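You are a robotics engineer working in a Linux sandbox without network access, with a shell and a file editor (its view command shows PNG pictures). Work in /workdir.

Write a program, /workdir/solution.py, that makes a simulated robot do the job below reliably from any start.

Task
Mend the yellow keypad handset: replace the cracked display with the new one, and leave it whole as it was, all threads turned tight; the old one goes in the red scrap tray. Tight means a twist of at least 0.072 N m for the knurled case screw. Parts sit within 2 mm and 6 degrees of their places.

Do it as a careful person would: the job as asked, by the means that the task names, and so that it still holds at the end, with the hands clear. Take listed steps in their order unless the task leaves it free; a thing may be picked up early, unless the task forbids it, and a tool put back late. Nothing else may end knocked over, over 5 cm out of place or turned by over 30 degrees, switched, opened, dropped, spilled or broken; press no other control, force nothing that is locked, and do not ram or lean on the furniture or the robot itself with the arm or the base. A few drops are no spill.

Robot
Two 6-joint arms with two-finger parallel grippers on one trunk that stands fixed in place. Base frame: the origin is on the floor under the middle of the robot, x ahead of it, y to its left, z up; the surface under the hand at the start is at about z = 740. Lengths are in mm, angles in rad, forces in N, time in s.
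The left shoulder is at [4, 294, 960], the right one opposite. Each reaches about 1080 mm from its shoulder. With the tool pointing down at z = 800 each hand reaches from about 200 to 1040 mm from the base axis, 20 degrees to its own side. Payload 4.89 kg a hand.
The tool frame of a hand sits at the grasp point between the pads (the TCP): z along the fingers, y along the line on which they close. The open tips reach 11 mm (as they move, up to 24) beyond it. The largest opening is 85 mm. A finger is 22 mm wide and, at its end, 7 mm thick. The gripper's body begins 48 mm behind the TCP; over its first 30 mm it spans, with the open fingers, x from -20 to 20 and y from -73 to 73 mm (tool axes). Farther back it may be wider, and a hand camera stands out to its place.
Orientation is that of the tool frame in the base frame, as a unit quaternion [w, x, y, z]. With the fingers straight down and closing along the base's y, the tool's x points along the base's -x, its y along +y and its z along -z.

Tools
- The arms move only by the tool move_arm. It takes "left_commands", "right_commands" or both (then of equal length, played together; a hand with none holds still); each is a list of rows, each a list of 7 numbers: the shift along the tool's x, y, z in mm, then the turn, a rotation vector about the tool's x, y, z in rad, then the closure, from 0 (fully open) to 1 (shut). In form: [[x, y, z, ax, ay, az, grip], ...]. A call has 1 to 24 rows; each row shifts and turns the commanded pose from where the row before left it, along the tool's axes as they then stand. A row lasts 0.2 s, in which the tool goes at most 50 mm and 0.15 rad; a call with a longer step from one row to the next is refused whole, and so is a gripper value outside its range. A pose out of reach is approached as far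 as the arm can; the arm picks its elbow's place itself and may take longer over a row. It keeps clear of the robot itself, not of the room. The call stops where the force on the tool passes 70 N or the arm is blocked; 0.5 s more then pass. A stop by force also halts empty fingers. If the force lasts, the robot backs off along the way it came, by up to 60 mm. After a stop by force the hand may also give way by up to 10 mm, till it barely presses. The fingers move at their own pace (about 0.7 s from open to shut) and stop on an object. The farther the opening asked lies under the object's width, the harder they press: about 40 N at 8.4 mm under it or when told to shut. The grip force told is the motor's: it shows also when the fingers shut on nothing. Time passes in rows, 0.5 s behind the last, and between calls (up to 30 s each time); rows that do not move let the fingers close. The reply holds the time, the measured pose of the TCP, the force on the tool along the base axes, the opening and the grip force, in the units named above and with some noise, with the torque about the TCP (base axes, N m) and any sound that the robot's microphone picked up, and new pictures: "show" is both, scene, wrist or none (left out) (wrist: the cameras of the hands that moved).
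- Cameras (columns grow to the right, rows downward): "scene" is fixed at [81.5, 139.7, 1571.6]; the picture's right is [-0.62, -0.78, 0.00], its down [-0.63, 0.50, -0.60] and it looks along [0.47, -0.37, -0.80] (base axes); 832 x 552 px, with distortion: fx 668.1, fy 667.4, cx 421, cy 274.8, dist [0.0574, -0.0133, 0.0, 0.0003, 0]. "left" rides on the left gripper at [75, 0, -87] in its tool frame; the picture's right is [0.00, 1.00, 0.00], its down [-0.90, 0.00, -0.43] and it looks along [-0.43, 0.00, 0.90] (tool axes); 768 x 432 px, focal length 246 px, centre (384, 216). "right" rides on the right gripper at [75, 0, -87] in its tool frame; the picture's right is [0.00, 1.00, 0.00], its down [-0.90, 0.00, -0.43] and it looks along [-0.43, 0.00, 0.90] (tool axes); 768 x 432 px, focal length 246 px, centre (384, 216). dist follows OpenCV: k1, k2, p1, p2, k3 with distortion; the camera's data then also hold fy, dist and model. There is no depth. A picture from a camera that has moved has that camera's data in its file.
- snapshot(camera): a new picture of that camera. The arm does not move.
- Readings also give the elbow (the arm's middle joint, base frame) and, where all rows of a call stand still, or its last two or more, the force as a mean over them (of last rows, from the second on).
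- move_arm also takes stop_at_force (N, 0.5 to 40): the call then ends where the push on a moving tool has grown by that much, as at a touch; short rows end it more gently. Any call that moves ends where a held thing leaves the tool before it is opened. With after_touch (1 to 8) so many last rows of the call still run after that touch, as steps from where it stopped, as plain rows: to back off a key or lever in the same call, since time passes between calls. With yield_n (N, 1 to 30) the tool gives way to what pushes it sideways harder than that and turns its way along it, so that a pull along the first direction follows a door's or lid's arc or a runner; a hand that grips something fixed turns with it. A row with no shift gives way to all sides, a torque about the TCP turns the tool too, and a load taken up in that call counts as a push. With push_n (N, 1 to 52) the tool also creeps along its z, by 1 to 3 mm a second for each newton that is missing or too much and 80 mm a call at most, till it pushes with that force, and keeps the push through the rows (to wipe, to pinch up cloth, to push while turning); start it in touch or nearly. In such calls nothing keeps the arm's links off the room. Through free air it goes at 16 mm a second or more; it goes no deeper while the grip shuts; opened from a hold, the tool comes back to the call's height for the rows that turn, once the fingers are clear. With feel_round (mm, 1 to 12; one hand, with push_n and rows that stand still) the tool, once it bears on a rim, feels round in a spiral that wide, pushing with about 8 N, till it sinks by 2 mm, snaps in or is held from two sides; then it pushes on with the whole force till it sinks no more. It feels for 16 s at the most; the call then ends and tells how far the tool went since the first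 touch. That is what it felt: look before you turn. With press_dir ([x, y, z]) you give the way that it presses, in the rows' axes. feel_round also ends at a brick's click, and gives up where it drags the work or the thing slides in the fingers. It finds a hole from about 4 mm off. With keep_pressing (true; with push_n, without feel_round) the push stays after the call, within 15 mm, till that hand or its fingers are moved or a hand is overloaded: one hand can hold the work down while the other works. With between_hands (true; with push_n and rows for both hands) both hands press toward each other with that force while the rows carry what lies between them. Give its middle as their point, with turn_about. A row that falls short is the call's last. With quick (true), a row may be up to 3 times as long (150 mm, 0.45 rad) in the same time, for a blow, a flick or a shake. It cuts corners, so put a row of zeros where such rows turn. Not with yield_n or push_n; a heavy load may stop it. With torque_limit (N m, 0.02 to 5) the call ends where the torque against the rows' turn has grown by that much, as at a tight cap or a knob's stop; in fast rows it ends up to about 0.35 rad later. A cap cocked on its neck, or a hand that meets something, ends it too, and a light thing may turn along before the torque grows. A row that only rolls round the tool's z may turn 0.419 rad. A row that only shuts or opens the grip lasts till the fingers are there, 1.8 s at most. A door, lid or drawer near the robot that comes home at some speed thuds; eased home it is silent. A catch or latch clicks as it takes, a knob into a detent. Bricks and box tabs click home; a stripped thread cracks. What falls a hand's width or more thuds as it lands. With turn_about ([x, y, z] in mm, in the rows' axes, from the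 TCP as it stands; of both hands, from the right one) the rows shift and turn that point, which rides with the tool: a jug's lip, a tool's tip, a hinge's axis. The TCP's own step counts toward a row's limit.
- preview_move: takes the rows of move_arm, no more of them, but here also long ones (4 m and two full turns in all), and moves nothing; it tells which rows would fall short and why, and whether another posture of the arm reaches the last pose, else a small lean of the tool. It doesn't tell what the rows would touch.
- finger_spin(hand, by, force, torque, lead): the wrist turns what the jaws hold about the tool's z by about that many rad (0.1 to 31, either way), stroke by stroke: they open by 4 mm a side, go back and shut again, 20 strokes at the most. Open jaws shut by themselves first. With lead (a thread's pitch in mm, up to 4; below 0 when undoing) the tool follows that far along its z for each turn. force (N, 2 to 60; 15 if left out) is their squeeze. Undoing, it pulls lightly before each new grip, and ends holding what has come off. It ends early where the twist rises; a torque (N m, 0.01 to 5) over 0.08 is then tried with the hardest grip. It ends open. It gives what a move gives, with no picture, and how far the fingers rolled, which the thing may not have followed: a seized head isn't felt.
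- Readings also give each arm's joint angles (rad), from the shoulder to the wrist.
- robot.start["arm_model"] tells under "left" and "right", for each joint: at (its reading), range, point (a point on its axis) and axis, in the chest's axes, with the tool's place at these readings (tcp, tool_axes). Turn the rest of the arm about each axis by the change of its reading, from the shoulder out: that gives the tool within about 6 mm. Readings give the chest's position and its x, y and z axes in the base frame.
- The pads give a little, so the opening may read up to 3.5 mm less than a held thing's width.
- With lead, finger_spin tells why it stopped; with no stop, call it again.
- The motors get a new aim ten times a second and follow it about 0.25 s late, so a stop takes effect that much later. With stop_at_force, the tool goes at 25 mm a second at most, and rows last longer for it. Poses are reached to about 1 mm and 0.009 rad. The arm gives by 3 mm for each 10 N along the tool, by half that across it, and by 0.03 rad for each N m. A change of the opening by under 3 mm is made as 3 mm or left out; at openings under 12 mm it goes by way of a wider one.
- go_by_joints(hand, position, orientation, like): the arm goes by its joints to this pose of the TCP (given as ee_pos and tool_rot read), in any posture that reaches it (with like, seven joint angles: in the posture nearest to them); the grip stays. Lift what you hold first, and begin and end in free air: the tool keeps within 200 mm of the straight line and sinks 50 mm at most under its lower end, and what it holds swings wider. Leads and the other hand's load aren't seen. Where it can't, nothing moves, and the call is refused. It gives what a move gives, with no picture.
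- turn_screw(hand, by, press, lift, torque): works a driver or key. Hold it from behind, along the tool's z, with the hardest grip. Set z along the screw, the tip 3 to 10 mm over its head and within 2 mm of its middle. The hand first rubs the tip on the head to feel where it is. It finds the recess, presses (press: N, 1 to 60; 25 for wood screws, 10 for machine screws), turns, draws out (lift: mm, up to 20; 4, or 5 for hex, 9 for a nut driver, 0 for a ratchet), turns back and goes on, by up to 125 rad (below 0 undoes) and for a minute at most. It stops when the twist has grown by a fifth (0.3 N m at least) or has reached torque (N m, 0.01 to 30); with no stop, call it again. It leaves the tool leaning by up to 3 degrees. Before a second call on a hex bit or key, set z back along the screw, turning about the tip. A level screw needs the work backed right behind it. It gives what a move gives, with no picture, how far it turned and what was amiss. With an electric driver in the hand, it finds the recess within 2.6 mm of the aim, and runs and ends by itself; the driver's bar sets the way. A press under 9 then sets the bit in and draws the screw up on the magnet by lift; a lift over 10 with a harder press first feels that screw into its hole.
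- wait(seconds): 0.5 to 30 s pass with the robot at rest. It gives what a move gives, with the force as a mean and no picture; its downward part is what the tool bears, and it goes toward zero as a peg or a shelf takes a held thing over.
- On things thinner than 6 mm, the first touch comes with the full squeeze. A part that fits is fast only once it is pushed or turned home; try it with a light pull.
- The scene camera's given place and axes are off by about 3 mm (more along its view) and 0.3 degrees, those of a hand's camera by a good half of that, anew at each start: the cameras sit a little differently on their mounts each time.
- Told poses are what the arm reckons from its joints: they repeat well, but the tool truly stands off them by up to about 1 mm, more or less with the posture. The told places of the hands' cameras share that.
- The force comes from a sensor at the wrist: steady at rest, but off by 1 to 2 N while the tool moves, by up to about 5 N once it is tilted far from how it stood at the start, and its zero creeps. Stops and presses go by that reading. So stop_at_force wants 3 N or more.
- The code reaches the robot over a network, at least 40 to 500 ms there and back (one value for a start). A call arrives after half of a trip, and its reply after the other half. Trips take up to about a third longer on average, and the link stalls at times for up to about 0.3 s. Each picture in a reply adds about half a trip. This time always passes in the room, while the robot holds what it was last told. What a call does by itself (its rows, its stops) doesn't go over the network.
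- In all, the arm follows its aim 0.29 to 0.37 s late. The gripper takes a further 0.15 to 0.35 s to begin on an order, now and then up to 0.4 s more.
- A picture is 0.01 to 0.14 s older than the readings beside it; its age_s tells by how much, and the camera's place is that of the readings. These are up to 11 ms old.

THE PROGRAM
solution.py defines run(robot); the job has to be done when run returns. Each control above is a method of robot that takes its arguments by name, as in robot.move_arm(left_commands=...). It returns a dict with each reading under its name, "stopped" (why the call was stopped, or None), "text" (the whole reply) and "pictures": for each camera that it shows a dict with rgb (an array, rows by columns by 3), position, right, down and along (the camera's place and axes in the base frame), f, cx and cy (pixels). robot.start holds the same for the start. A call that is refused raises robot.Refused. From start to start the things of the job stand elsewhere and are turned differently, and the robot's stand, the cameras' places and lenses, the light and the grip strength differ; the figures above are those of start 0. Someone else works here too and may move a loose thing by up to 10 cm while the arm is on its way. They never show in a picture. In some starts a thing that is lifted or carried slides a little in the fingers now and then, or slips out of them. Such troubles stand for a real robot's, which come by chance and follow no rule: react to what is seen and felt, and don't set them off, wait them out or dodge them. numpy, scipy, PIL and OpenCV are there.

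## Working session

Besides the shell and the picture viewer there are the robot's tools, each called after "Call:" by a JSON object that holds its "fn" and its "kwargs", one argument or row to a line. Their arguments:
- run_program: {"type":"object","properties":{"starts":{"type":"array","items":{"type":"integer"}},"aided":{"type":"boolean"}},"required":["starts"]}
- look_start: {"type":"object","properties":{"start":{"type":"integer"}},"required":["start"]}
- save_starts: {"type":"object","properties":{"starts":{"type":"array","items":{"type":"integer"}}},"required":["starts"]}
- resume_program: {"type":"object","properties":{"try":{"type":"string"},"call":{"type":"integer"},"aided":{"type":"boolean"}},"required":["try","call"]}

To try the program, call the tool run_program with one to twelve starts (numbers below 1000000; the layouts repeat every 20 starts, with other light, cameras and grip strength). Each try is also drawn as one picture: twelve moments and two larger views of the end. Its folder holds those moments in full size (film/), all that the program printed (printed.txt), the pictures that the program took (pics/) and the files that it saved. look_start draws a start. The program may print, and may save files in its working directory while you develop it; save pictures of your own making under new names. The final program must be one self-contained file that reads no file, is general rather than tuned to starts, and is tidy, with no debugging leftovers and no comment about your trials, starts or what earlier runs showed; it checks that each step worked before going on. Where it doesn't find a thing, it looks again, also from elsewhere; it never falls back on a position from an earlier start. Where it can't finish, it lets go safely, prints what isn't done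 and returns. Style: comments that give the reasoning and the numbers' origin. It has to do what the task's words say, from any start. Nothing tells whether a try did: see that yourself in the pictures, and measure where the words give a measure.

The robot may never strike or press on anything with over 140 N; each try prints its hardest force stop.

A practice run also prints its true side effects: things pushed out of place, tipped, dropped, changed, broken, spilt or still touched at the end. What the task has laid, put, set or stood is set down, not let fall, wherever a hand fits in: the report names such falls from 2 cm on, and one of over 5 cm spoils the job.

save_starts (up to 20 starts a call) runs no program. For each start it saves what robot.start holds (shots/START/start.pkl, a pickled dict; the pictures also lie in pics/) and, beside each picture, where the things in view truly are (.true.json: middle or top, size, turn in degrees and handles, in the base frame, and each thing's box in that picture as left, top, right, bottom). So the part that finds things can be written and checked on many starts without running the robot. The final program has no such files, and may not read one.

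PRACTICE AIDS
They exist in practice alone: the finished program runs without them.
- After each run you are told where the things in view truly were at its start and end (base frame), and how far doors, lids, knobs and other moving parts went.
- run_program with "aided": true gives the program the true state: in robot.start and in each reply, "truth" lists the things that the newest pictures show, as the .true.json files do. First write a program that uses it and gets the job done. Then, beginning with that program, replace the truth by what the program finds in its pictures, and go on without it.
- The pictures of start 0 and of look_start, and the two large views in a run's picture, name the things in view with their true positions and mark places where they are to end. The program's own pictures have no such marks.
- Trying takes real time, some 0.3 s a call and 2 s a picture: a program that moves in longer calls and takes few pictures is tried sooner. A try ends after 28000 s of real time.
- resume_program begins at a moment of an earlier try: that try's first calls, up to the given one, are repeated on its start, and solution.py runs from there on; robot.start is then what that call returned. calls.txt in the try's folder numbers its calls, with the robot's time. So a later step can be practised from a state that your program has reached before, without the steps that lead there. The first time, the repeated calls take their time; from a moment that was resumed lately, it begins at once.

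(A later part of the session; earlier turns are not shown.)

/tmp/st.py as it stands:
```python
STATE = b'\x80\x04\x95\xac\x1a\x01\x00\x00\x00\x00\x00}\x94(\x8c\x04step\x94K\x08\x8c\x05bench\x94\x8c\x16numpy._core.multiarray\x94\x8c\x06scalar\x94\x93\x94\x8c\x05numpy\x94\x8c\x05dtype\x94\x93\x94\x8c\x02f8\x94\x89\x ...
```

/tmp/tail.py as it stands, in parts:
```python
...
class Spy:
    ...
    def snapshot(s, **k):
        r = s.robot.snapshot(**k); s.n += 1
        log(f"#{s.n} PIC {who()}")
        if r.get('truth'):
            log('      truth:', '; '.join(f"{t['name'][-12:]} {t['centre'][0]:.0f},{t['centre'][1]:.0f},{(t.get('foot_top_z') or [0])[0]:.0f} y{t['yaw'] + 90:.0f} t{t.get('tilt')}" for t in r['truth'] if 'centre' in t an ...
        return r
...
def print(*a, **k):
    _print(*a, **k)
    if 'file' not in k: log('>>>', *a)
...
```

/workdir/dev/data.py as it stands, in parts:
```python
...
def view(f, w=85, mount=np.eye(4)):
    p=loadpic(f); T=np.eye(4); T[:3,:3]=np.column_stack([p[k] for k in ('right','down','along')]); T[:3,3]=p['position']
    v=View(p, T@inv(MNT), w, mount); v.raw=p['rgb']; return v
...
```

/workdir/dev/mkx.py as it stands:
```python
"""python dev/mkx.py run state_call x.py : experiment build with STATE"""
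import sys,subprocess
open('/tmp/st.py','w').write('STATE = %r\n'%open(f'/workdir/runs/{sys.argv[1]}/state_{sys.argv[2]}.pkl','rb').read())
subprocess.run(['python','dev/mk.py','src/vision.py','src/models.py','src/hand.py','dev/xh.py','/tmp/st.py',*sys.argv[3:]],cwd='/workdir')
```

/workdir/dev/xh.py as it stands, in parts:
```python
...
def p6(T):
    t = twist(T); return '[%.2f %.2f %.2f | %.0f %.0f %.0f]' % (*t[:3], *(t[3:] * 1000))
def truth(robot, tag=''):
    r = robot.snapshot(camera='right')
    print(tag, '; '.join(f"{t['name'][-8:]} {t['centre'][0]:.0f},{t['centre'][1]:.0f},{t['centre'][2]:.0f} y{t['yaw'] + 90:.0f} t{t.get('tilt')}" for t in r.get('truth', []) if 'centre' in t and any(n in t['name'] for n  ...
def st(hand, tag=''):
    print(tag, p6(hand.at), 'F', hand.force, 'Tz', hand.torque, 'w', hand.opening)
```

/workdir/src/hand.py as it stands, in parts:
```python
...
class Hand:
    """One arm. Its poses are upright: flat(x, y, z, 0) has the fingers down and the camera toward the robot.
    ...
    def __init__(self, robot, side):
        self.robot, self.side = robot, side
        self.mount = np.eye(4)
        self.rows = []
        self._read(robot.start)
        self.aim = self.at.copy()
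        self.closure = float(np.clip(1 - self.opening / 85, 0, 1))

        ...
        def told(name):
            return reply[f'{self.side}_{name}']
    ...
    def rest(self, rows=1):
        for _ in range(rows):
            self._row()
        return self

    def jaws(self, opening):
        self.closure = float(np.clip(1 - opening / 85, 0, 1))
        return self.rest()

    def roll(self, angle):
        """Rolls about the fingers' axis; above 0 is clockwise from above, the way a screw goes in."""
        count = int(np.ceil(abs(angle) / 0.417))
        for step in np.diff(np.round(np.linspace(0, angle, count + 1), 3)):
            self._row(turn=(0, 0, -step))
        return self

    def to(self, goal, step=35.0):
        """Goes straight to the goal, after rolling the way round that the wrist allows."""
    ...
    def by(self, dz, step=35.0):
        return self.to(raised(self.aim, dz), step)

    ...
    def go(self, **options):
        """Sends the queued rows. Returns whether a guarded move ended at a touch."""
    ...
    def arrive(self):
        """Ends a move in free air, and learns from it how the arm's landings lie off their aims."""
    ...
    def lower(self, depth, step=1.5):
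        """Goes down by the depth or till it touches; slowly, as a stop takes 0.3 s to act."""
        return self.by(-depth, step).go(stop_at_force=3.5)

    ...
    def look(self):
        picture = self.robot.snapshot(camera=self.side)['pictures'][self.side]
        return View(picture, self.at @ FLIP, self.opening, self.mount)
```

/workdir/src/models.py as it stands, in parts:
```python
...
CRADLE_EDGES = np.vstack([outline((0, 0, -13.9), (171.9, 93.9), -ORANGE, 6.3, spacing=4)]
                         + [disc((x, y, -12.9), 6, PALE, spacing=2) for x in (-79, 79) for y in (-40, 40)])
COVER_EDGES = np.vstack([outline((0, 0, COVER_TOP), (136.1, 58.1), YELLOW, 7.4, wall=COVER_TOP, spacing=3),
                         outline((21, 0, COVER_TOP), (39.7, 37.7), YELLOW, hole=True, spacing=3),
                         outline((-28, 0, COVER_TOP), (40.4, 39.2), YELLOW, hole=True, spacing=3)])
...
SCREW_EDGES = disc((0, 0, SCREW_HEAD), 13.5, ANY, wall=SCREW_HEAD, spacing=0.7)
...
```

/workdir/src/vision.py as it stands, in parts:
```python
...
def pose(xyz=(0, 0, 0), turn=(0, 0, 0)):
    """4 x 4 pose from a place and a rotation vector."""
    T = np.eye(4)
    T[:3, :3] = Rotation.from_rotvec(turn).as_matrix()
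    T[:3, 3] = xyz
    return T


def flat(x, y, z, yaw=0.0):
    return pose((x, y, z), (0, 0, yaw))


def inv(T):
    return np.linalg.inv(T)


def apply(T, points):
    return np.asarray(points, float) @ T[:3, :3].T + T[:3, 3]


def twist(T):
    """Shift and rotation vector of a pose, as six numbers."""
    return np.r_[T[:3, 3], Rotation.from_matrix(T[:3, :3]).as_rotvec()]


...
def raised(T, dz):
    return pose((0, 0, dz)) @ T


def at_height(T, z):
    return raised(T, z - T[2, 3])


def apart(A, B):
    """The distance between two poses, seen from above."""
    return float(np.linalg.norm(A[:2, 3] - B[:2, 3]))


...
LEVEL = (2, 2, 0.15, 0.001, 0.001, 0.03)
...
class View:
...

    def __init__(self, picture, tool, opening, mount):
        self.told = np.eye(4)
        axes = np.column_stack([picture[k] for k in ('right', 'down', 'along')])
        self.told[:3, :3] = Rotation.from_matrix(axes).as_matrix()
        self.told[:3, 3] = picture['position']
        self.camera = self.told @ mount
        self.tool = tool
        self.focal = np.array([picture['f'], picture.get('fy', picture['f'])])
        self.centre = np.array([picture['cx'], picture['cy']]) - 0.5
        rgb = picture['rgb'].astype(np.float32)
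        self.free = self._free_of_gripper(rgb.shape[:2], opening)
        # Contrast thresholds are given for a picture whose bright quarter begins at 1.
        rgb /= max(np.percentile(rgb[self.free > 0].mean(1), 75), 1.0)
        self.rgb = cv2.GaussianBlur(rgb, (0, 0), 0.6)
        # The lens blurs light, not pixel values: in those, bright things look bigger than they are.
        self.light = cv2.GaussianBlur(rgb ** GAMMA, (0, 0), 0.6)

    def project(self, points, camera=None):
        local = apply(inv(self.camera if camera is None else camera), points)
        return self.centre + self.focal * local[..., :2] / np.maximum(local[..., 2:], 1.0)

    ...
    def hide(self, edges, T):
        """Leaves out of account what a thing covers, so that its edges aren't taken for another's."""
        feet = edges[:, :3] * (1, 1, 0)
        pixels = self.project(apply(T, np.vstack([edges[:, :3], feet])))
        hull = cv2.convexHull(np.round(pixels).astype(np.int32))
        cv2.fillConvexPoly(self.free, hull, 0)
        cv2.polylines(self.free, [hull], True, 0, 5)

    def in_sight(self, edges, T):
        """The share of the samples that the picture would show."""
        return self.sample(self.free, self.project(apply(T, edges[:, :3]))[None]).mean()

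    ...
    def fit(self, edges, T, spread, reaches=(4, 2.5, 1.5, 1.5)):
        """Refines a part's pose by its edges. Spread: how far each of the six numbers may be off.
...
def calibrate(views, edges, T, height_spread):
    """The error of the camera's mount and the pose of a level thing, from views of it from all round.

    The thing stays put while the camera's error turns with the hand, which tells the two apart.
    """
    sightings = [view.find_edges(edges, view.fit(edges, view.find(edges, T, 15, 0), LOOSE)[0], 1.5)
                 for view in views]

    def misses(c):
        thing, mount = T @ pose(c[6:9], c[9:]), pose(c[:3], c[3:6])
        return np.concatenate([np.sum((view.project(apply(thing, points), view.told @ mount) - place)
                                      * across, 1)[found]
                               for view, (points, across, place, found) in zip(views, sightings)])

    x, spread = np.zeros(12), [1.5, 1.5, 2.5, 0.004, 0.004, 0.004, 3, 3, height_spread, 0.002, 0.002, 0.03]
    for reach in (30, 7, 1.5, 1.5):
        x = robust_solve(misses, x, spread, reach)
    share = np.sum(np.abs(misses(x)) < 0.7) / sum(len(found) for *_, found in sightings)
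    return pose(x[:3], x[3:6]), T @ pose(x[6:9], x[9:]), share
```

View /tmp/m.png

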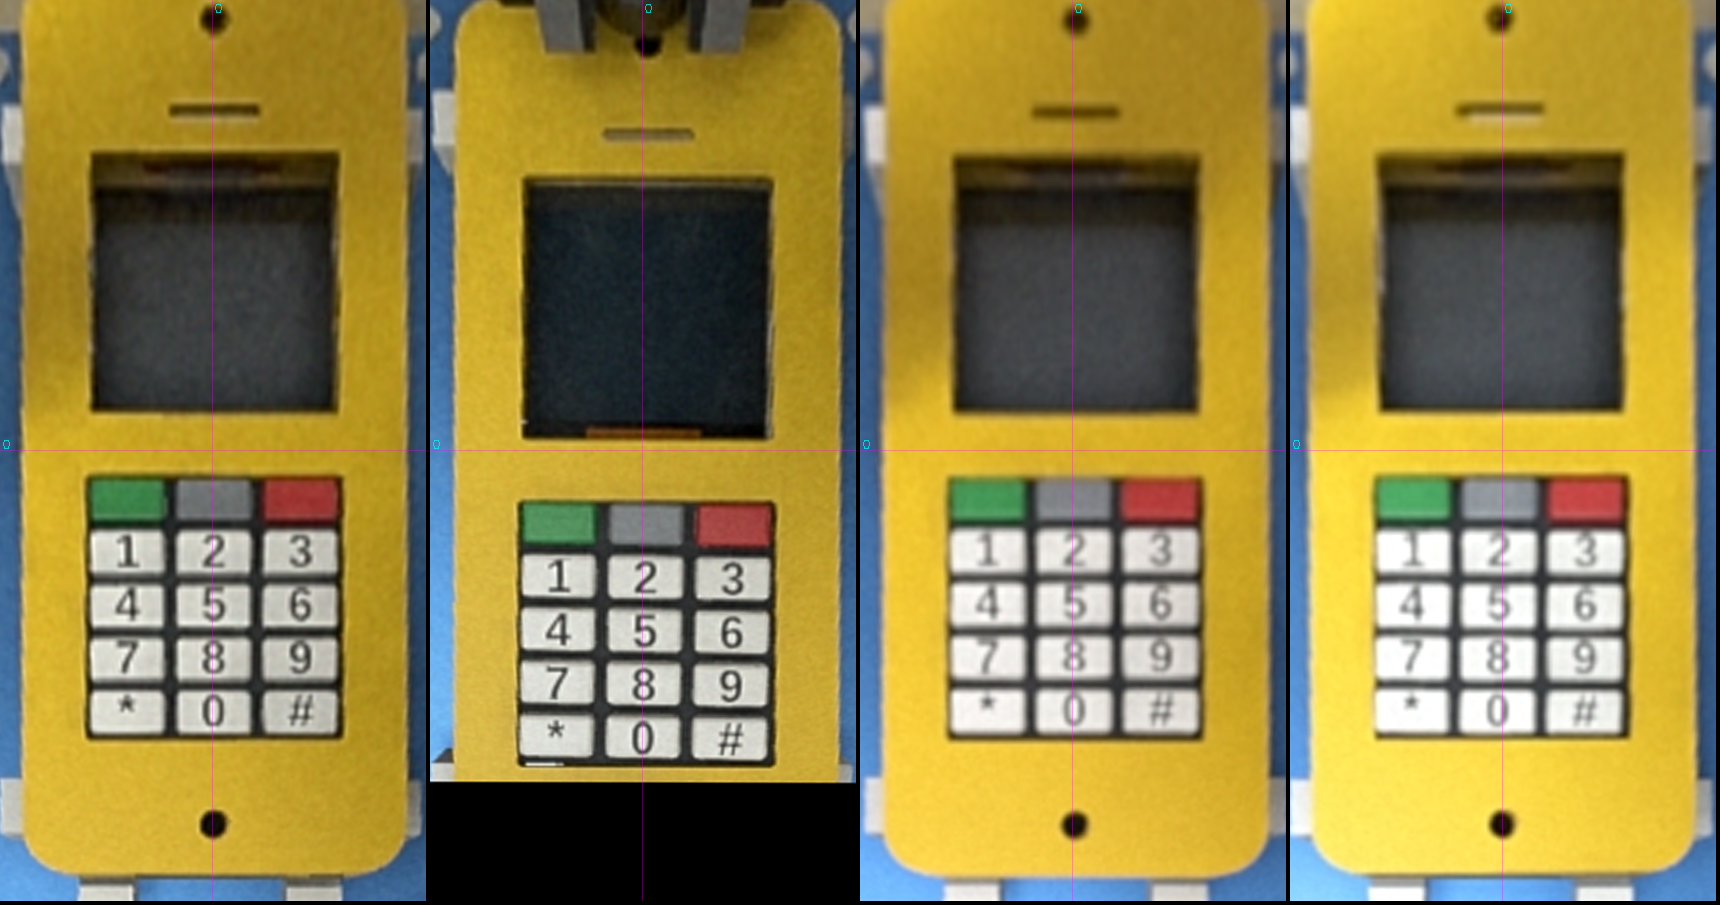

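```bash
cd /workdir && cat > /tmp/x.py <<'E'
import pickle
def run(robot):
    S = pickle.loads(STATE)
    hand = Hand(robot, 'right'); hand.closure = 1.0; hand.mount = S['mount']
    hand.aim = flat(672.45, -210.1, 800.0, -0.002)
    st(hand,'start'); truth(robot)
    for k in range(7):
        hand.roll(0.4).go(); st(hand, 'roll %d'%k); truth(robot)
E
python dev/mkx.py 026_start34 142 /tmp/x.py
```

```text
(no output)
```

Call:
{"fn": "resume_program", "kwargs": {
  "try": "026_start34",
  "call": 157,
  "aided": true
}}

```text
start 34: the program ran to its end; ended at 332 s after 15 calls; force stops 0; side effects: kp screw0 is still touched; picture: runs/034_start34/film.png
truly, at the start (base frame, mm): new display middle [611.0, -93.0, 754.0], turned -95.0 degrees; display retainer middle [735.0, -210.0, 765.0], turned -90.0 degrees; keypad middle [707.0, -210.0, 771.0], turned -90.0 degrees; yellow front cover middle [735.0, -210.0, 768.0], turned -90.0 degrees; knurled case screw middle [674.0, -210.0, 774.0], turned -90.0 degrees; knurled case screw middle [796.0, -210.0, 774.0], turned -90.0 degrees; cracked display middle [755.0, -210.0, 764.0], turned -90.0 degrees; red scrap tray top [775.0, -390.0, 744.0], turned -90.0 degrees; processor shield middle [615.0, 159.0, 754.0], turned -90.0 degrees; vibration motor middle [615.0, 211.0, 755.0], turned -90.0 degrees; zoom camera middle [670.0, 159.0, 754.0], turned -90.0 degrees; wide camera middle [670.0, 211.0, 754.0], turned -90.0 degrees; charging port module middle [615.0, 263.0, 755.0], turned -90.0 degrees; sim holder middle [670.0, 263.0, 754.0], turned -90.0 degrees; lens ring middle [725.0, 211.0, 754.0], turned -90.0 degrees; screw block middle [635.0, -360.0, 746.0], turned -90.0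 degrees
truly, at the end (base frame, mm): new display middle [759.0, -211.0, 766.0], turned -91.0 degrees; display retainer middle [735.0, -211.0, 767.0], turned -90.0 degrees; keypad middle [707.0, -211.0, 772.0], turned -90.0 degrees; earpiece capsule middle [782.0, -211.0, 772.0], turned -90.0 degrees; yellow front cover middle [734.0, -210.0, 769.0], turned -90.0 degrees; knurled case screw middle [674.0, -210.0, 777.0], turned 153.0 degrees; knurled case screw middle [634.0, -339.0, 753.0], turned -36.0 degrees; cracked display middle [775.0, -390.0, 746.0], turned -90.0 degrees; red scrap tray top [775.0, -390.0, 744.0], turned -90.0 degrees; handset body middle [735.0, -210.0, 763.0], turned -90.0 degrees; screw block middle [634.0, -359.0, 746.0], turned -91.0 degrees; spares board middle [715.0, -42.0, 749.0], turned -95.0 degrees; red scrap tray middle [775.0, -390.0, 751.0], turned -90.0 degrees; repair leaflet middle [990.0, -157.0, 873.0], turned -92.0 degrees; speaker module middle [615.0, 315.0, 755.0], turned -90.0 degrees; charging port module middle [615.0, 263.0, 755.0], turned -90.0 degrees
start [672.30 -210.20 801.20 | 0 -2 -2] F [-0.29  0.23  2.73] Tz 0.0 w 13.6
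  display 759,-210,765 y-1 t2; retainer 735,-210,766 y0 t1; nt cover 735,-210,768 y0 t1; se screw 674,-210,778 y43 t0; se screw 634,-339,753 y54 t0; set body 735,-210,762 y0 t0
roll 0 [672.40 -209.70 801.20 | -2 -2 -401] F [0.1 0.7 3.2] Tz 0.02 w 13.6
  display 759,-210,765 y-1 t2; retainer 735,-210,766 y0 t1; nt cover 735,-210,768 y0 t1; se screw 674,-210,778 y20 t0; se screw 634,-339,753 y54 t0; set body 735,-210,762 y0 t0
roll 1 [672.40 -209.90 801.30 | 6 -2 -801] F [0.5 3.4 3.5] Tz 0.02 w 13.6
  display 759,-210,765 y-1 t2; retainer 735,-210,767 y0 t1; nt cover 734,-210,769 y0 t1; se screw 674,-210,778 y-3 t1; se screw 634,-339,753 y54 t0; set body 735,-210,762 y0 t1
roll 2 [672.70 -209.40 801.30 | 4 -4 -1204] F [2.8 1.9 3.1] Tz 0.02 w 13.6
  display 759,-210,766 y-1 t3; retainer 735,-211,767 y0 t1; nt cover 734,-210,769 y0 t1; se screw 674,-210,778 y-26 t1; se screw 634,-339,753 y54 t0; set body 735,-210,762 y0 t0
roll 3 [673.10 -209.40 801.30 | 7 -0 -1599] F [3.1 2.6 1.5] Tz 0.02 w 13.6
  display 759,-211,765 y-1 t2; retainer 735,-211,767 y0 t1; nt cover 734,-210,769 y0 t1; se screw 674,-210,778 y-48 t0; se screw 634,-339,753 y54 t0; set body 735,-210,762 y0 t0
roll 4 [673.40 -209.60 801.20 | 10 -2 -2001] F [3.6 2.3 2.5] Tz 0.02 w 13.6
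  display 759,-211,766 y-1 t3; retainer 735,-211,767 y0 t2; nt cover 734,-210,769 y0 t1; se screw 674,-210,778 y-71 t1; se screw 634,-339,753 y54 t0; set body 735,-210,763 y0 t1
roll 5 [673.80 -209.70 801.10 | 10 -5 -2399] F [3.1 1.9 1.9] Tz 0.03 w 13.6
  display 759,-211,766 y-1 t3; retainer 735,-211,767 y0 t2; nt cover 734,-210,769 y0 t1; se screw 674,-210,777 y266 t1; se screw 634,-339,753 y54 t0; set body 735,-210,763 y0 t1
roll 6 [673.90 -210.00 801.00 | 11 -3 -2804] F [5.2 0.2 2.2] Tz 0.02 w 13.6
  display 759,-211,766 y-1 t3; retainer 735,-211,767 y0 t2; nt cover 734,-210,769 y0 t1; se screw 674,-210,777 y243 t1; se screw 634,-339,753 y54 t0; set body 735,-210,763 y0 t1
```

```bash
cd /workdir && cp -r src src_bak_034 && python - <<'E'
import re
p='src/vision.py'; s=open(p).read()
s=s.replace('''    def __init__(self, picture, tool, opening, mount):
        self.told = np.eye(4)
        axes = np.column_stack([picture[k] for k in ('right', 'down', 'along')])
        self.told[:3, :3] = Rotation.from_matrix(axes).as_matrix()
        self.told[:3, 3] = picture['position']
        self.camera = self.told @ mount
        self.tool = tool
''','''    def __init__(self, picture, tool, opening, mount=None):
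        # The told places of camera and tool err differently. Things are wanted where the tool finds
        # them, so the camera's place is reckoned from the TCP: the mount leads from there to the lens.
        axes = np.column_stack([picture[k] for k in ('right', 'down', 'along')])
        self.anchor = pose(tool[:3, 3], Rotation.from_matrix(axes).as_rotvec())
        self.mount = pose(apply(inv(self.anchor), picture['position'])) if mount is None else mount
        self.camera = self.anchor @ self.mount
        self.tool = tool
''')
s=s.replace('''    """The error of the camera's mount and the pose of a level thing, from views of it from all round.''','''    """The camera's true mount and the pose of a level thing, from views of it from all round.''')
s=s.replace('''        thing, mount = T @ pose(c[6:9], c[9:]), pose(c[:3], c[3:6])
        return np.concatenate([np.sum((view.project(apply(thing, points), view.told @ mount) - place)''','''        thing, mount = T @ pose(c[6:9], c[9:]), views[0].mount @ pose(c[:3], c[3:6])
        return np.concatenate([np.sum((view.project(apply(thing, points), view.anchor @ mount) - place)''')
s=s.replace("    return pose(x[:3], x[3:6]), T @ pose(x[6:9], x[9:]), share","    return views[0].mount @ pose(x[:3], x[3:6]), T @ pose(x[6:9], x[9:]), share")
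open(p,'w').write(s)
p='src/hand.py'; s=open(p).read()
s=s.replace("        self.mount = np.eye(4)\n","        self.mount = None             # the camera's, once it is measured\n")
open(p,'w').write(s)
E
cat > /tmp/x.py <<'E'
import pickle
def run(robot):
    S = pickle.loads(STATE)
    hand = Hand(robot, 'right'); hand.closure = 1.0
    R = Rotation.from_rotvec((-0.3487,-0.3485,1.5423)).as_matrix()
    hand.mount = pose(R.T @ np.array([75, 0, -88.0])) @ S['mount']
    H = S['things']['handset'][0]
    r = robot.snapshot(camera='right'); print([k for k in r])
    E = np.vstack([COVER_EDGES, CRADLE_EDGES])
    for x, yaw in ((0, 0), (-61, 0), (61, 0), (0, 3.0), (-61, 3.0), (-61, 1.57), (-61, -1.57), (0, 1.57), (0, -1.57), (-61, 0)):
        hand.to(H @ flat(x, 0, 50, yaw)).arrive()
        v = hand.look()
        Ts, q = v.fit(SCREW_EDGES, hand.at @ flat(0, 0, -25.45), (2, 2, 0.01, .001, .001, .001))
        v.hide(SCREW_EDGES, Ts)
        T, q = v.fit(COVER_EDGES, H, LEVEL); T2, q2 = v.fit(E, H, LEVEL)
        print(x, yaw, 'screw', twist(inv(hand.at) @ Ts)[:3], 'cover', p6(T), '%.2f' % q, 'both', p6(T2), '%.2f' % q2, 'sight %.2f' % v.in_sight(COVER_EDGES, T))
E
python dev/mkx.py 026_start34 142 /tmp/x.py
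```

```text
(no output)
```

Call:
{"fn": "resume_program", "kwargs": {
  "try": "026_start34",
  "call": 151,
  "aided": true
}}

```text
start 34: the program ran to its end; ended at 338 s after 21 calls; force stops 0; side effects: kp screw0 is still touched; picture: runs/035_start34/film.png
truly, at the start (base frame, mm): new display middle [611.0, -93.0, 754.0], turned -95.0 degrees; display retainer middle [735.0, -210.0, 765.0], turned -90.0 degrees; keypad middle [707.0, -210.0, 771.0], turned -90.0 degrees; yellow front cover middle [735.0, -210.0, 768.0], turned -90.0 degrees; knurled case screw middle [674.0, -210.0, 774.0], turned -90.0 degrees; knurled case screw middle [796.0, -210.0, 774.0], turned -90.0 degrees; cracked display middle [755.0, -210.0, 764.0], turned -90.0 degrees; red scrap tray top [775.0, -390.0, 744.0], turned -90.0 degrees; processor shield middle [615.0, 159.0, 754.0], turned -90.0 degrees; vibration motor middle [615.0, 211.0, 755.0], turned -90.0 degrees; zoom camera middle [670.0, 159.0, 754.0], turned -90.0 degrees; wide camera middle [670.0, 211.0, 754.0], turned -90.0 degrees; charging port module middle [615.0, 263.0, 755.0], turned -90.0 degrees; sim holder middle [670.0, 263.0, 754.0], turned -90.0 degrees; lens ring middle [725.0, 211.0, 754.0], turned -90.0 degrees; screw block middle [635.0, -360.0, 746.0], turned -90.0 degrees
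truly, at the end (base frame, mm): new display middle [755.0, -210.0, 764.0], turned -89.0 degrees; display retainer middle [735.0, -210.0, 765.0], turned -90.0 degrees; keypad middle [707.0, -210.0, 771.0], turned -90.0 degrees; earpiece capsule middle [781.0, -210.0, 769.0], turned -90.0 degrees; yellow front cover middle [735.0, -210.0, 768.0], turned -90.0 degrees; knurled case screw middle [673.0, -211.0, 788.0], turned -37.0 degrees; knurled case screw middle [634.0, -339.0, 753.0], turned -36.0 degrees; cracked display middle [775.0, -390.0, 746.0], turned -90.0 degrees; red scrap tray top [775.0, -390.0, 744.0], turned -90.0 degrees; handset body middle [735.0, -210.0, 762.0], turned -90.0 degrees; screw block middle [634.0, -359.0, 746.0], turned -91.0 degrees; spares board middle [715.0, -42.0, 749.0], turned -95.0 degrees; red scrap tray middle [775.0, -390.0, 751.0], turned -90.0 degrees; repair leaflet middle [990.0, -157.0, 873.0], turned -92.0 degrees; speaker module middle [615.0, 315.0, 755.0], turned -90.0 degrees; charging port module middle [615.0, 263.0, 755.0], turned -90.0 degrees
['stopped', 'text', 'taken', 'truth', 'pictures']
0 0 screw [ -0.57   0.12 -25.45] cover [734.08 -210.50 761.48 | -0 0 5] 0.88 both [734.38 -210.35 761.39 | 0 -0 1] 0.83 sight 0.65
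-61 0 screw [  0.4   -0.04 -25.45] cover [733.89 -210.36 761.46 | -0 0 4] 0.88 both [734.10 -209.85 761.40 | 0 0 2] 0.79 sight 0.41
61 0 screw [  0.07  -0.04 -25.45] cover [733.67 -210.43 761.37 | 0 0 5] 1.00 both [733.69 -210.40 761.41 | 0 -0 6] 0.88 sight 0.75
0 3.0 screw [  0.59  -0.06 -25.45] cover [733.73 -210.45 761.51 | 0 0 6] 0.93 both [734.17 -210.27 761.49 | 0 -0 2] 0.85 sight 0.60
-61 3.0 screw [  0.09   0.14 -25.45] cover [734.03 -210.09 761.43 | -0 0 5] 0.98 both [734.04 -210.05 761.43 | 0 -0 3] 0.83 sight 0.80
-61 1.57 screw [  0.14   0.22 -25.45] cover [733.89 -210.15 761.39 | 0 0 4] 0.99 both [733.96 -210.03 761.32 | 0 0 4] 0.75 sight 0.87
-61 -1.57 screw [  0.12   0.15 -25.45] cover [733.70 -210.10 761.33 | 0 0 8] 0.99 both [733.75 -210.00 761.39 | 0 0 6] 0.70 sight 0.87
0 1.57 screw [  0.21  -0.27 -25.45] cover [733.67 -210.44 761.42 | 0 0 4] 0.98 both [733.73 -210.40 761.41 | 0 -0 4] 0.77 sight 0.82
0 -1.57 screw [  0.09   0.13 -25.45] cover [733.71 -210.22 761.47 | -0 0 7] 0.98 both [733.78 -210.13 761.53 | 0 -0 6] 0.78 sight 0.82
-61 0 screw [  0.36  -0.08 -25.45] cover [733.92 -210.38 761.44 | -0 0 6] 0.84 both [734.06 -209.97 761.39 | 0 0 2] 0.78 sight 0.41
```

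```bash
cd /workdir && cat > /tmp/x.py <<'E'
import pickle
OFFS = [(0,0),(0.4,0),(0.8,0),(-0.4,0),(0,0.4),(0,-0.4),(-0.7,0),(0,0.7),(0,-0.7),(1.2,0),(-1.0,0)]
def run(robot):
    S = pickle.loads(STATE)
    hand = Hand(robot, 'right'); hand.closure = 1.0
    c = np.array([672.85, -210.5])
    for d in OFFS:
        hand.to(flat(*(c + d + (2.5, 0)), 811.4)).to(flat(*(c + d), 807.4)).rest().go(); st(hand, 'OFF %s' % (d,))
        t = hand.lower(8); st(hand, '   low %s' % t); truth(robot)
        hand.roll(-0.8).by(1.5).rest(2).go(); st(hand, '   back')
        hand.to(at_height(hand.aim, 809), 2).rest(2).go(); st(hand, '   up'); truth(robot)
E
python dev/mkx.py 026_start34 142 /tmp/x.py
```

```text
(no output)
```

Call:
{"fn": "resume_program", "kwargs": {
  "try": "026_start34",
  "call": 151,
  "aided": true
}}

```text
start 34: the program ran to its end; ended at 396 s after 66 calls; force stops 0; side effects: kp screw0 is still touched; picture: runs/036_start34/film.png
truly, at the start (base frame, mm): new display middle [611.0, -93.0, 754.0], turned -95.0 degrees; display retainer middle [735.0, -210.0, 765.0], turned -90.0 degrees; keypad middle [707.0, -210.0, 771.0], turned -90.0 degrees; yellow front cover middle [735.0, -210.0, 768.0], turned -90.0 degrees; knurled case screw middle [674.0, -210.0, 774.0], turned -90.0 degrees; knurled case screw middle [796.0, -210.0, 774.0], turned -90.0 degrees; cracked display middle [755.0, -210.0, 764.0], turned -90.0 degrees; red scrap tray top [775.0, -390.0, 744.0], turned -90.0 degrees; processor shield middle [615.0, 159.0, 754.0], turned -90.0 degrees; vibration motor middle [615.0, 211.0, 755.0], turned -90.0 degrees; zoom camera middle [670.0, 159.0, 754.0], turned -90.0 degrees; wide camera middle [670.0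, 211.0, 754.0], turned -90.0 degrees; charging port module middle [615.0, 263.0, 755.0], turned -90.0 degrees; sim holder middle [670.0, 263.0, 754.0], turned -90.0 degrees; lens ring middle [725.0, 211.0, 754.0], turned -90.0 degrees; screw block middle [635.0, -360.0, 746.0], turned -90.0 degrees
truly, at the end (base frame, mm): new display middle [757.0, -211.0, 772.0], turned -88.0 degrees; display retainer middle [736.0, -210.0, 773.0], turned -90.0 degrees; keypad middle [708.0, -210.0, 779.0], turned -91.0 degrees; yellow front cover middle [735.0, -211.0, 776.0], turned -91.0 degrees; knurled case screw middle [674.0, -210.0, 786.0], turned 177.0 degrees; knurled case screw middle [634.0, -339.0, 753.0], turned -36.0 degrees; cracked display middle [775.0, -390.0, 746.0], turned -90.0 degrees; red scrap tray top [775.0, -390.0, 744.0], turned -90.0 degrees; handset body middle [735.0, -210.0, 769.0], turned -90.0 degrees; screw block middle [634.0, -359.0, 746.0], turned -91.0 degrees; spares board middle [715.0, -42.0, 749.0], turned -95.0 degrees; red scrap tray middle [775.0, -390.0, 751.0], turned -90.0 degrees; repair leaflet middle [990.0, -157.0, 873.0], turned -92.0 degrees; speaker module middle [615.0, 315.0, 755.0], turned -90.0 degrees; charging port module middle [615.0, 263.0, 755.0], turned -90.0 degrees; vibration motor middle [615.0, 211.0, 755.0], turned -90.0 degrees
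ner 736,-210,766 y0 t1; nt cover 736,-210,768 y0 t1; se screw 674,-210,778 y-77 t0; se screw 634,-339,753 y54 t0; set body 735,-210,762 y0 t0
   back [673.40 -210.10 801.80 | 2 -2 797] F [ 0.02  0.33 -0.16] Tz 0.0 w 13.6
   up [673.00 -210.10 808.50 | 2 -2 797] F [-0.08  0.15 -0.1 ] Tz -0.01 w 13.6
  display 757,-210,765 y0 t2; retainer 736,-210,766 y0 t1; nt cover 736,-210,768 y0 t1; se screw 675,-209,786 y-31 t0; se screw 634,-339,753 y54 t0; set body 735,-210,762 y0 t0
OFF (0, -0.7) [673.60 -211.10 807.60 | -4 -2 -2] F [-0.3  0.1 -0.8] Tz 0.0 w 13.6
   low True [673.70 -211.10 802.80 | -4 -2 0] F [-0.2 -0.2  0.4] Tz 0.01 w 13.6
  display 757,-210,765 y0 t2; retainer 736,-210,766 y0 t1; nt cover 735,-210,768 y0 t1; se screw 675,-211,780 y-77 t0; se screw 634,-339,753 y54 t0; set body 735,-210,762 y0 t0
   back [673.60 -211.00 803.50 | 2 -0 790] F [ 0.43  0.39 -1.77] Tz -0.08 w 13.6
   up [673.60 -211.00 807.80 | 2 2 792] F [ 0.11  0.27 -1.7 ] Tz -0.01 w 13.6
  display 758,-211,771 y3 t1; retainer 736,-210,772 y1 t1; nt cover 735,-210,774 y1 t1; se screw 675,-210,785 y-49 t1; se screw 634,-339,753 y54 t0; set body 735,-210,768 y0 t2
OFF (1.2, 0) [674.20 -210.60 807.60 | -4 -4 -6] F [-0.9  0.4 -0.5] Tz 0.0 w 13.6
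   low True [673.60 -210.50 803.40 | -4 -2 -4] F [-0.4  0.5 -1.3] Tz 0.01 w 13.6
  display 758,-211,766 y2 t1; retainer 737,-211,768 y0 t1; nt cover 736,-210,770 y0 t1; se screw 675,-210,780 y265 t1; se screw 634,-339,753 y54 t0; set body 735,-210,763 y0 t1
   back [674.20 -210.30 804.70 | 2 2 792] F [-2.51 -0.4  -0.05] Tz 0.01 w 13.6
   up [674.60 -210.50 809.60 | 0 0 801] F [-0.15  0.36 -0.07] Tz 0.0 w 13.6
  display 758,-211,765 y2 t1; retainer 736,-210,766 y0 t1; nt cover 735,-210,768 y0 t1; se screw 676,-210,787 y-49 t1; se screw 634,-339,753 y54 t0; set body 735,-210,762 y0 t0
OFF (-1.0, 0) [672.70 -210.60 807.50 | -2 -0 0] F [-0.2  0.2 -0.1] Tz 0.0 w 13.6
   low True [672.90 -210.20 800.80 | -4 -0 2] F [-0.1  0.8  0.4] Tz 0.01 w 13.6
  display 758,-211,765 y2 t1; retainer 736,-210,766 y0 t1; nt cover 735,-211,769 y-1 t2; se screw 674,-210,778 y265 t0; se screw 634,-339,753 y54 t0; set body 735,-210,762 y0 t0
   back [672.60 -210.60 801.90 | -4 -2 795] F [ 1.22 -1.02 -1.36] Tz -0.13 w 13.6
   up [673.00 -210.70 808.50 | 0 0 797] F [-0.22 -0.12 -1.96] Tz -0.02 w 13.6
  display 757,-211,772 y2 t2; retainer 736,-210,773 y0 t2; nt cover 735,-211,776 y-1 t1; se screw 674,-210,786 y267 t1; se screw 634,-339,753 y54 t0; set body 735,-210,769 y0 t1
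```

```bash
cd /workdir && head -44 runs/036_start34/printed.txt | sed 's/; se screw 634,-339,753 y54 t0//' | cut -c1-200
```

```text
OFF (0, 0) [673.80 -210.70 807.50 | 2 -2 -2] F [ 0.5 -0.4  0.1] Tz -0.02 w 13.6
   low True [673.80 -210.40 801.50 | 2 -2 -2] F [-0.1 -0.4  0.5] Tz 0.0 w 13.6
  display 755,-210,764 y1 t0; retainer 735,-210,765 y0 t0; nt cover 735,-210,768 y0 t0; se screw 674,-210,778 y53 t0; set body 735,-210,762 y0 t0
   back [673.70 -210.50 802.00 | 2 -4 795] F [ 0.27  0.12 -1.36] Tz -0.13 w 13.2
   up [673.60 -210.60 808.00 | 0 -2 799] F [-0.04  0.18 -1.6 ] Tz -0.04 w 13.2
  display 755,-210,770 y1 t1; retainer 735,-210,771 y0 t1; nt cover 735,-210,773 y1 t1; se screw 674,-210,784 y54 t1; set body 735,-210,768 y0 t1
OFF (0.4, 0) [673.90 -210.40 806.60 | -2 -4 0] F [ 0.5  0.3 -1.6] Tz 0.01 w 13.2
   low True [673.70 -210.50 801.30 | -4 -8 0] F [-0.6  0.5  0.6] Tz 0.0 w 13.2
  display 755,-210,764 y0 t0; retainer 735,-210,765 y0 t0; nt cover 735,-210,768 y0 t0; se screw 675,-210,778 y9 t0; set body 735,-210,762 y0 t0
   back [673.80 -210.30 802.40 | -4 -4 795] F [ 0.18 -0.09 -0.04] Tz 0.0 w 13.2
   up [673.70 -210.40 808.80 | -4 -4 792] F [-0.17  0.36  0.  ] Tz -0.01 w 13.2
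  display 755,-210,764 y0 t0; retainer 735,-210,765 y0 t0; nt cover 735,-210,768 y0 t0; se screw 674,-210,785 y54 t0; set body 735,-210,762 y0 t0
OFF (0.8, 0) [674.60 -210.60 807.40 | -6 -2 4] F [-0.2  0.4  0.1] Tz 0.01 w 13.2
   low True [674.90 -210.50 803.10 | -6 -2 4] F [0.1 0.4 0.3] Tz -0.01 w 13.2
  display 755,-210,764 y0 t0; retainer 736,-210,765 y0 t0; nt cover 736,-210,768 y0 t0; se screw 675,-211,780 y9 t2; set body 735,-210,762 y0 t0
   back [674.50 -210.70 804.10 | -4 -4 797] F [-0.1   0.02 -0.22] Tz 0.01 w 13.2
   up [674.50 -210.80 808.90 | -4 -4 797] F [-0.08 -0.04 -0.57] Tz -0.01 w 13.2
  display 755,-210,764 y0 t0; retainer 736,-210,765 y0 t0; nt cover 736,-210,768 y0 t0; se screw 675,-211,786 y54 t2; set body 735,-210,762 y0 t0
OFF (-0.4, 0) [673.00 -210.60 807.50 | -8 -2 -2] F [-0.2  0.  -0.2] Tz 0.0 w 13.2
   low True [673.40 -210.80 802.60 | -8 -2 -6] F [0.2 0.  0.4] Tz 0.01 w 13.2
  display 755,-210,764 y0 t0; retainer 736,-210,765 y0 t0; nt cover 736,-210,768 y0 t0; se screw 673,-211,780 y8 t2; set body 735,-210,762 y0 t0
   back [673.40 -210.70 803.70 | -2 -4 795] F [0.13 0.32 0.35] Tz 0.0 w 13.2
   up [673.40 -210.70 808.80 | -2 -4 795] F [ 0.08  0.35 -0.15] Tz 0.0 w 13.2
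  display 755,-210,764 y0 t0; retainer 736,-210,765 y0 t0; nt cover 736,-210,768 y0 t0; se screw 674,-211,786 y54 t2; set body 735,-210,762 y0 t0
OFF (0, 0.4) [673.60 -210.10 807.70 | 0 -8 -6] F [-0.2  0.1  0. ] Tz -0.01 w 13.2
   low True [673.40 -210.10 800.70 | -2 -6 -6] F [ 0.  -0.1  0.5] Tz 0.02 w 13.2
  display 756,-210,765 y0 t2; retainer 735,-210,766 y0 t1; nt cover 735,-210,768 y0 t1; se screw 674,-210,778 y8 t0; set body 735,-210,762 y0 t0
   back [673.60 -210.10 801.40 | -2 -2 797] F [ 0.36  0.36 -1.79] Tz -0.08 w 13.6
   up [673.70 -210.30 808.40 | 0 0 797] F [-0.03  0.26 -1.52] Tz -0.01 w 13.6
  display 756,-210,769 y1 t2; retainer 735,-210,771 y1 t2; nt cover 735,-210,774 y0 t2; se screw 674,-210,786 y11 t3; set body 734,-210,767 y0 t3
OFF (0, -0.4) [673.60 -211.10 807.20 | -2 -2 -6] F [0.5 1.7 0.5] Tz 0.01 w 13.6
   low True [674.30 -210.60 805.80 | -2 -4 -8] F [ 2.3  0.9 -1.9] Tz 0.0 w 13.6
  display 757,-210,767 y1 t1; retainer 735,-210,769 y1 t2; nt cover 735,-210,771 y0 t2; se screw 675,-211,783 y-35 t2; set body 735,-210,765 y0 t2
   back [673.40 -210.90 808.00 | -2 -2 799] F [ 0.56  0.66 -0.17] Tz 0.0 w 13.6
   up [673.40 -210.80 809.70 | -2 -2 799] F [ 0.1   0.52 -0.16] Tz 0.01 w 13.6
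  display 756,-210,767 y1 t1; retainer 735,-210,769 y1 t2; nt cover 735,-210,771 y0 t2; se screw 674,-211,787 y11 t3; set body 734,-210,765 y0 t3
OFF (-0.7, 0) [673.10 -210.60 808.20 | -4 -2 2] F [0.1 0.  0.1] Tz 0.0 w 13.6
   low True [673.20 -210.60 807.40 | -4 -2 2] F [ 0.4 -0.1  0.5] Tz 0.0 w 13.6
  display 755,-210,767 y1 t1; retainer 734,-210,769 y1 t2; nt cover 734,-210,772 y0 t2; se screw 674,-211,784 y-34 t3; set body 734,-210,765 y0 t3
   back [673.10 -210.90 808.10 | 0 -2 795] F [ 0.45 -0.51 -1.07] Tz -0.06 w 13.6
   up [673.10 -210.90 808.20 | 0 -2 795] F [ 0.14 -0.31 -1.17] Tz -0.05 w 13.6
  display 756,-210,768 y2 t3; retainer 735,-210,770 y1 t3; nt cover 735,-210,773 y1 t4; se screw 674,-210,785 y-31 t4; set body 734,-210,766 y1 t4
OFF (0, 0.7) [674.00 -210.10 807.00 | -2 -4 2] F [0.2 0.8 0.1] Tz 0.02 w 13.6
   low True [673.10 -210.00 800.70 | -2 -2 2] F [0.2 0.4 0.8] Tz 0.02 w 13.6
```

```bash
cd /workdir && cat > /tmp/x.py <<'E'
import pickle
OFFS = [(0.3,0),(-0.4,0),(-0.9,0),(1.0,0),(0.3,0.8),(0.3,-0.8),(0.3,1.5),(0.3,0),(0.3,-1.5),(0.3,0),(1.8,0),(0.3,0)]
def run(robot):
    S = pickle.loads(STATE)
    hand = Hand(robot, 'right'); hand.closure = 1.0
    c = np.array([672.85, -210.4])
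    for d in OFFS:
        hand.to(flat(*(c + d + (0, 0)), 815, -np.pi/2)).arrive()
        g = flat(*(c + d), 807.4, -np.pi/2)
        for k in range(3):
            hand.to(g).arrive()
            if apart(hand.at, g) < 0.35: break
            hand.by(4)
        t = hand.lower(8); st(hand, 'OFF %s %d %s' % (d, k, t)); truth(robot)
        if hand.at[2,3] < 802.4:
            hand.roll(-2.4).go()
        hand.by(2, 1).rest(2).go()
        if hand.force[2] < -1: 
            st(hand, '  STUCK'); break
        hand.to(at_height(hand.aim, 812), 3).go()
E
python dev/mkx.py 026_start34 142 /tmp/x.py
```

```text
(no output)
```

Call:
{"fn": "resume_program", "kwargs": {
  "try": "026_start34",
  "call": 151,
  "aided": true
}}

```text
start 34: the program ran to its end; ended at 326 s after 8 calls; force stops 0; side effects: kp screw0 is still touched; picture: runs/037_start34/film.png
truly, at the start (base frame, mm): new display middle [611.0, -93.0, 754.0], turned -95.0 degrees; display retainer middle [735.0, -210.0, 765.0], turned -90.0 degrees; keypad middle [707.0, -210.0, 771.0], turned -90.0 degrees; yellow front cover middle [735.0, -210.0, 768.0], turned -90.0 degrees; knurled case screw middle [674.0, -210.0, 774.0], turned -90.0 degrees; knurled case screw middle [796.0, -210.0, 774.0], turned -90.0 degrees; cracked display middle [755.0, -210.0, 764.0], turned -90.0 degrees; red scrap tray top [775.0, -390.0, 744.0], turned -90.0 degrees; processor shield middle [615.0, 159.0, 754.0], turned -90.0 degrees; vibration motor middle [615.0, 211.0, 755.0], turned -90.0 degrees; zoom camera middle [670.0, 159.0, 754.0], turned -90.0 degrees; wide camera middle [670.0, 211.0, 754.0], turned -90.0 degrees; charging port module middle [615.0, 263.0, 755.0],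 turned -90.0 degrees; sim holder middle [670.0, 263.0, 754.0], turned -90.0 degrees; lens ring middle [725.0, 211.0, 754.0], turned -90.0 degrees; screw block middle [635.0, -360.0, 746.0], turned -90.0 degrees
truly, at the end (base frame, mm): new display middle [755.0, -210.0, 765.0], turned -89.0 degrees; display retainer middle [735.0, -210.0, 766.0], turned -90.0 degrees; keypad middle [707.0, -210.0, 772.0], turned -90.0 degrees; yellow front cover middle [735.0, -210.0, 769.0], turned -89.0 degrees; knurled case screw middle [674.0, -210.0, 779.0], turned -126.0 degrees; knurled case screw middle [634.0, -339.0, 753.0], turned -36.0 degrees; cracked display middle [775.0, -390.0, 746.0], turned -90.0 degrees; red scrap tray top [775.0, -390.0, 744.0], turned -90.0 degrees; handset body middle [735.0, -210.0, 763.0], turned -90.0 degrees; screw block middle [634.0, -359.0, 746.0], turned -91.0 degrees; spares board middle [715.0, -42.0, 749.0], turned -95.0 degrees; red scrap tray middle [775.0, -390.0, 751.0], turned -90.0 degrees; repair leaflet middle [990.0, -157.0, 873.0], turned -92.0 degrees; speaker module middle [615.0, 315.0, 755.0], turned -90.0 degrees; charging port module middle [615.0, 263.0, 755.0], turned -90.0 degrees; vibration motor middle [615.0, 211.0, 755.0], turned -90.0 degrees
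OFF (0.3, 0) 2 True [673.40 -210.40 801.30 | 4 -4 -1569] F [0.6 0.1 0.9] Tz 0.01 w 13.6
  display 755,-210,764 y1 t0; retainer 734,-210,765 y0 t0; nt cover 734,-211,768 y0 t0; se screw 674,-210,778 y-37 t0; se screw 634,-339,753 y54 t0; set body 735,-210,762 y0 t0
  STUCK [673.80 -210.30 802.70 | 2 0 825] F [ 1.01  0.53 -2.11] Tz -0.12 w 13.6
```

```bash
cd /workdir && python - <<'E'
s=open('/tmp/x.py').read()
s=s.replace("hand.roll(-2.4).go()","hand.to(hand.at).roll(1.2).go(); hand.by(1.5).roll(-2.4).go()")
open('/tmp/x.py','w').write(s)
E
python dev/mkx.py 026_start34 142 /tmp/x.py
```

```text
(no output)
```

Call:
{"fn": "resume_program", "kwargs": {
  "try": "026_start34",
  "call": 151,
  "aided": true
}}

```text
start 34: the program ran to its end; ended at 388 s after 53 calls; force stops 0; side effects: kp screw0 is still touched; picture: runs/038_start34/film.png
truly, at the start (base frame, mm): new display middle [611.0, -93.0, 754.0], turned -95.0 degrees; display retainer middle [735.0, -210.0, 765.0], turned -90.0 degrees; keypad middle [707.0, -210.0, 771.0], turned -90.0 degrees; yellow front cover middle [735.0, -210.0, 768.0], turned -90.0 degrees; knurled case screw middle [674.0, -210.0, 774.0], turned -90.0 degrees; knurled case screw middle [796.0, -210.0, 774.0], turned -90.0 degrees; cracked display middle [755.0, -210.0, 764.0], turned -90.0 degrees; red scrap tray top [775.0, -390.0, 744.0], turned -90.0 degrees; processor shield middle [615.0, 159.0, 754.0], turned -90.0 degrees; vibration motor middle [615.0, 211.0, 755.0], turned -90.0 degrees; zoom camera middle [670.0, 159.0, 754.0], turned -90.0 degrees; wide camera middle [670.0, 211.0, 754.0], turned -90.0 degrees; charging port module middle [615.0, 263.0, 755.0], turned -90.0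 degrees; sim holder middle [670.0, 263.0, 754.0], turned -90.0 degrees; lens ring middle [725.0, 211.0, 754.0], turned -90.0 degrees; screw block middle [635.0, -360.0, 746.0], turned -90.0 degrees
truly, at the end (base frame, mm): new display middle [759.0, -210.0, 768.0], turned -89.0 degrees; display retainer middle [736.0, -209.0, 769.0], turned -90.0 degrees; keypad middle [708.0, -209.0, 774.0], turned -89.0 degrees; earpiece capsule middle [783.0, -209.0, 773.0], turned -89.0 degrees; yellow front cover middle [735.0, -208.0, 772.0], turned -89.0 degrees; knurled case screw middle [674.0, -210.0, 781.0], turned -135.0 degrees; knurled case screw middle [634.0, -339.0, 753.0], turned -36.0 degrees; cracked display middle [775.0, -390.0, 746.0], turned -90.0 degrees; red scrap tray top [775.0, -390.0, 744.0], turned -90.0 degrees; handset body middle [735.0, -210.0, 765.0], turned -90.0 degrees; screw block middle [634.0, -359.0, 746.0], turned -91.0 degrees; spares board middle [715.0, -42.0, 749.0], turned -95.0 degrees; red scrap tray middle [775.0, -390.0, 751.0], turned -90.0 degrees; repair leaflet middle [990.0, -157.0, 873.0], turned -92.0 degrees; speaker module middle [615.0, 315.0, 755.0], turned -90.0 degrees; charging port module middle [615.0, 263.0, 755.0], turned -90.0 degrees
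OFF (0.3, 0) 2 False [673.80 -210.40 803.10 | 4 -4 -1569] F [ 0.5 -0.2  0. ] Tz 0.0 w 13.2
  display 755,-210,764 y1 t0; retainer 735,-210,765 y0 t0; nt cover 735,-210,768 y0 t0; se screw 674,-210,780 y-45 t1; se screw 634,-339,753 y54 t0; set body 735,-210,762 y0 t0
OFF (-0.4, 0) 0 True [673.10 -210.20 801.40 | 2 -2 -1569] F [0.8 0.3 0.8] Tz 0.0 w 13.2
  display 759,-210,766 y1 t3; retainer 736,-210,767 y0 t1; nt cover 735,-210,769 y0 t1; se screw 674,-210,778 y-45 t1; se screw 634,-339,753 y54 t0; set body 735,-210,762 y0 t0
OFF (-0.9, 0) 0 True [672.00 -210.40 803.40 | 2 2 -1576] F [-0.1  0.5  0.5] Tz 0.02 w 13.2
  display 759,-210,765 y1 t2; retainer 736,-210,766 y0 t1; nt cover 735,-210,768 y0 t1; se screw 673,-210,780 y-46 t0; se screw 634,-339,753 y54 t0; set body 735,-210,762 y0 t0
OFF (1.0, 0) 0 True [673.80 -210.50 801.20 | 2 4 -1576] F [0.5 0.5 0.5] Tz 0.01 w 13.2
  display 759,-210,765 y1 t2; retainer 736,-210,766 y0 t1; nt cover 735,-210,768 y0 t1; se screw 674,-210,778 y-46 t0; se screw 634,-339,753 y54 t0; set body 735,-210,762 y0 t0
OFF (0.3, 0.8) 0 True [673.40 -210.00 801.30 | -0 -4 -1574] F [-0.1  0.   0.9] Tz 0.01 w 13.2
  display 759,-210,765 y1 t2; retainer 736,-210,766 y0 t1; nt cover 735,-210,768 y0 t1; se screw 674,-210,778 y-45 t0; se screw 634,-339,753 y54 t0; set body 735,-210,762 y0 t0
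OFF (0.3, -0.8) 2 False [673.20 -211.50 804.00 | -2 2 -1568] F [-0.1  0.6  0.5] Tz 0.01 w 13.2
  display 759,-210,765 y1 t2; retainer 736,-210,766 y0 t1; nt cover 735,-210,768 y0 t1; se screw 674,-211,780 y-45 t0; se screw 634,-339,753 y54 t0; set body 735,-210,762 y0 t0
OFF (0.3, 1.5) 2 False [673.40 -209.20 803.50 | -2 2 -1568] F [0.5 0.6 0.3] Tz 0.01 w 13.2
  display 759,-210,766 y1 t2; retainer 736,-209,767 y0 t1; nt cover 735,-208,770 y1 t2; se screw 674,-210,779 y-45 t0; se screw 634,-339,753 y54 t0; set body 735,-210,763 y0 t1
  STUCK [673.60 -209.50 804.90 | -4 2 -1568] F [ 1.18 -0.55 -2.09] Tz 0.01 w 13.2
```

```bash
cd /workdir && cat > /tmp/x.py <<'E'
import pickle
D, Z = (0.0, 0.0), 803.3
def land(hand, g):
    for k in range(6):
        hand.to(raised(g, 3)).to(g, 1.5).arrive()
        if apart(hand.at, g) < 0.25 and abs(hand.at[2,3]-g[2,3]) < 0.4: break
    return k
def run(robot):
    S = pickle.loads(STATE)
    hand = Hand(robot, 'right'); hand.closure = 1.0
    c = np.array([672.85, -210.4])
    hand.to(flat(*(c + D), 815, -np.pi/2)).arrive()
    k = land(hand, flat(*(c + D), 806.5, -np.pi/2)); st(hand, 'hover %d' % k)
    t = hand.lower(hand.aim[2,3] - Z, 1.0); st(hand, 'low %s' % t); truth(robot)
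    hand.jaws(18).go(); st(hand, 'open'); truth(robot)
    hand.rest(5).go(); truth(robot)
    hand.jaws(0).go(); st(hand, 'shut'); truth(robot)
    hand.by(1.5).rest(2).go(); st(hand, 'pull'); truth(robot)
E
python dev/mkx.py 026_start34 142 /tmp/x.py
```

```text
(no output)
```

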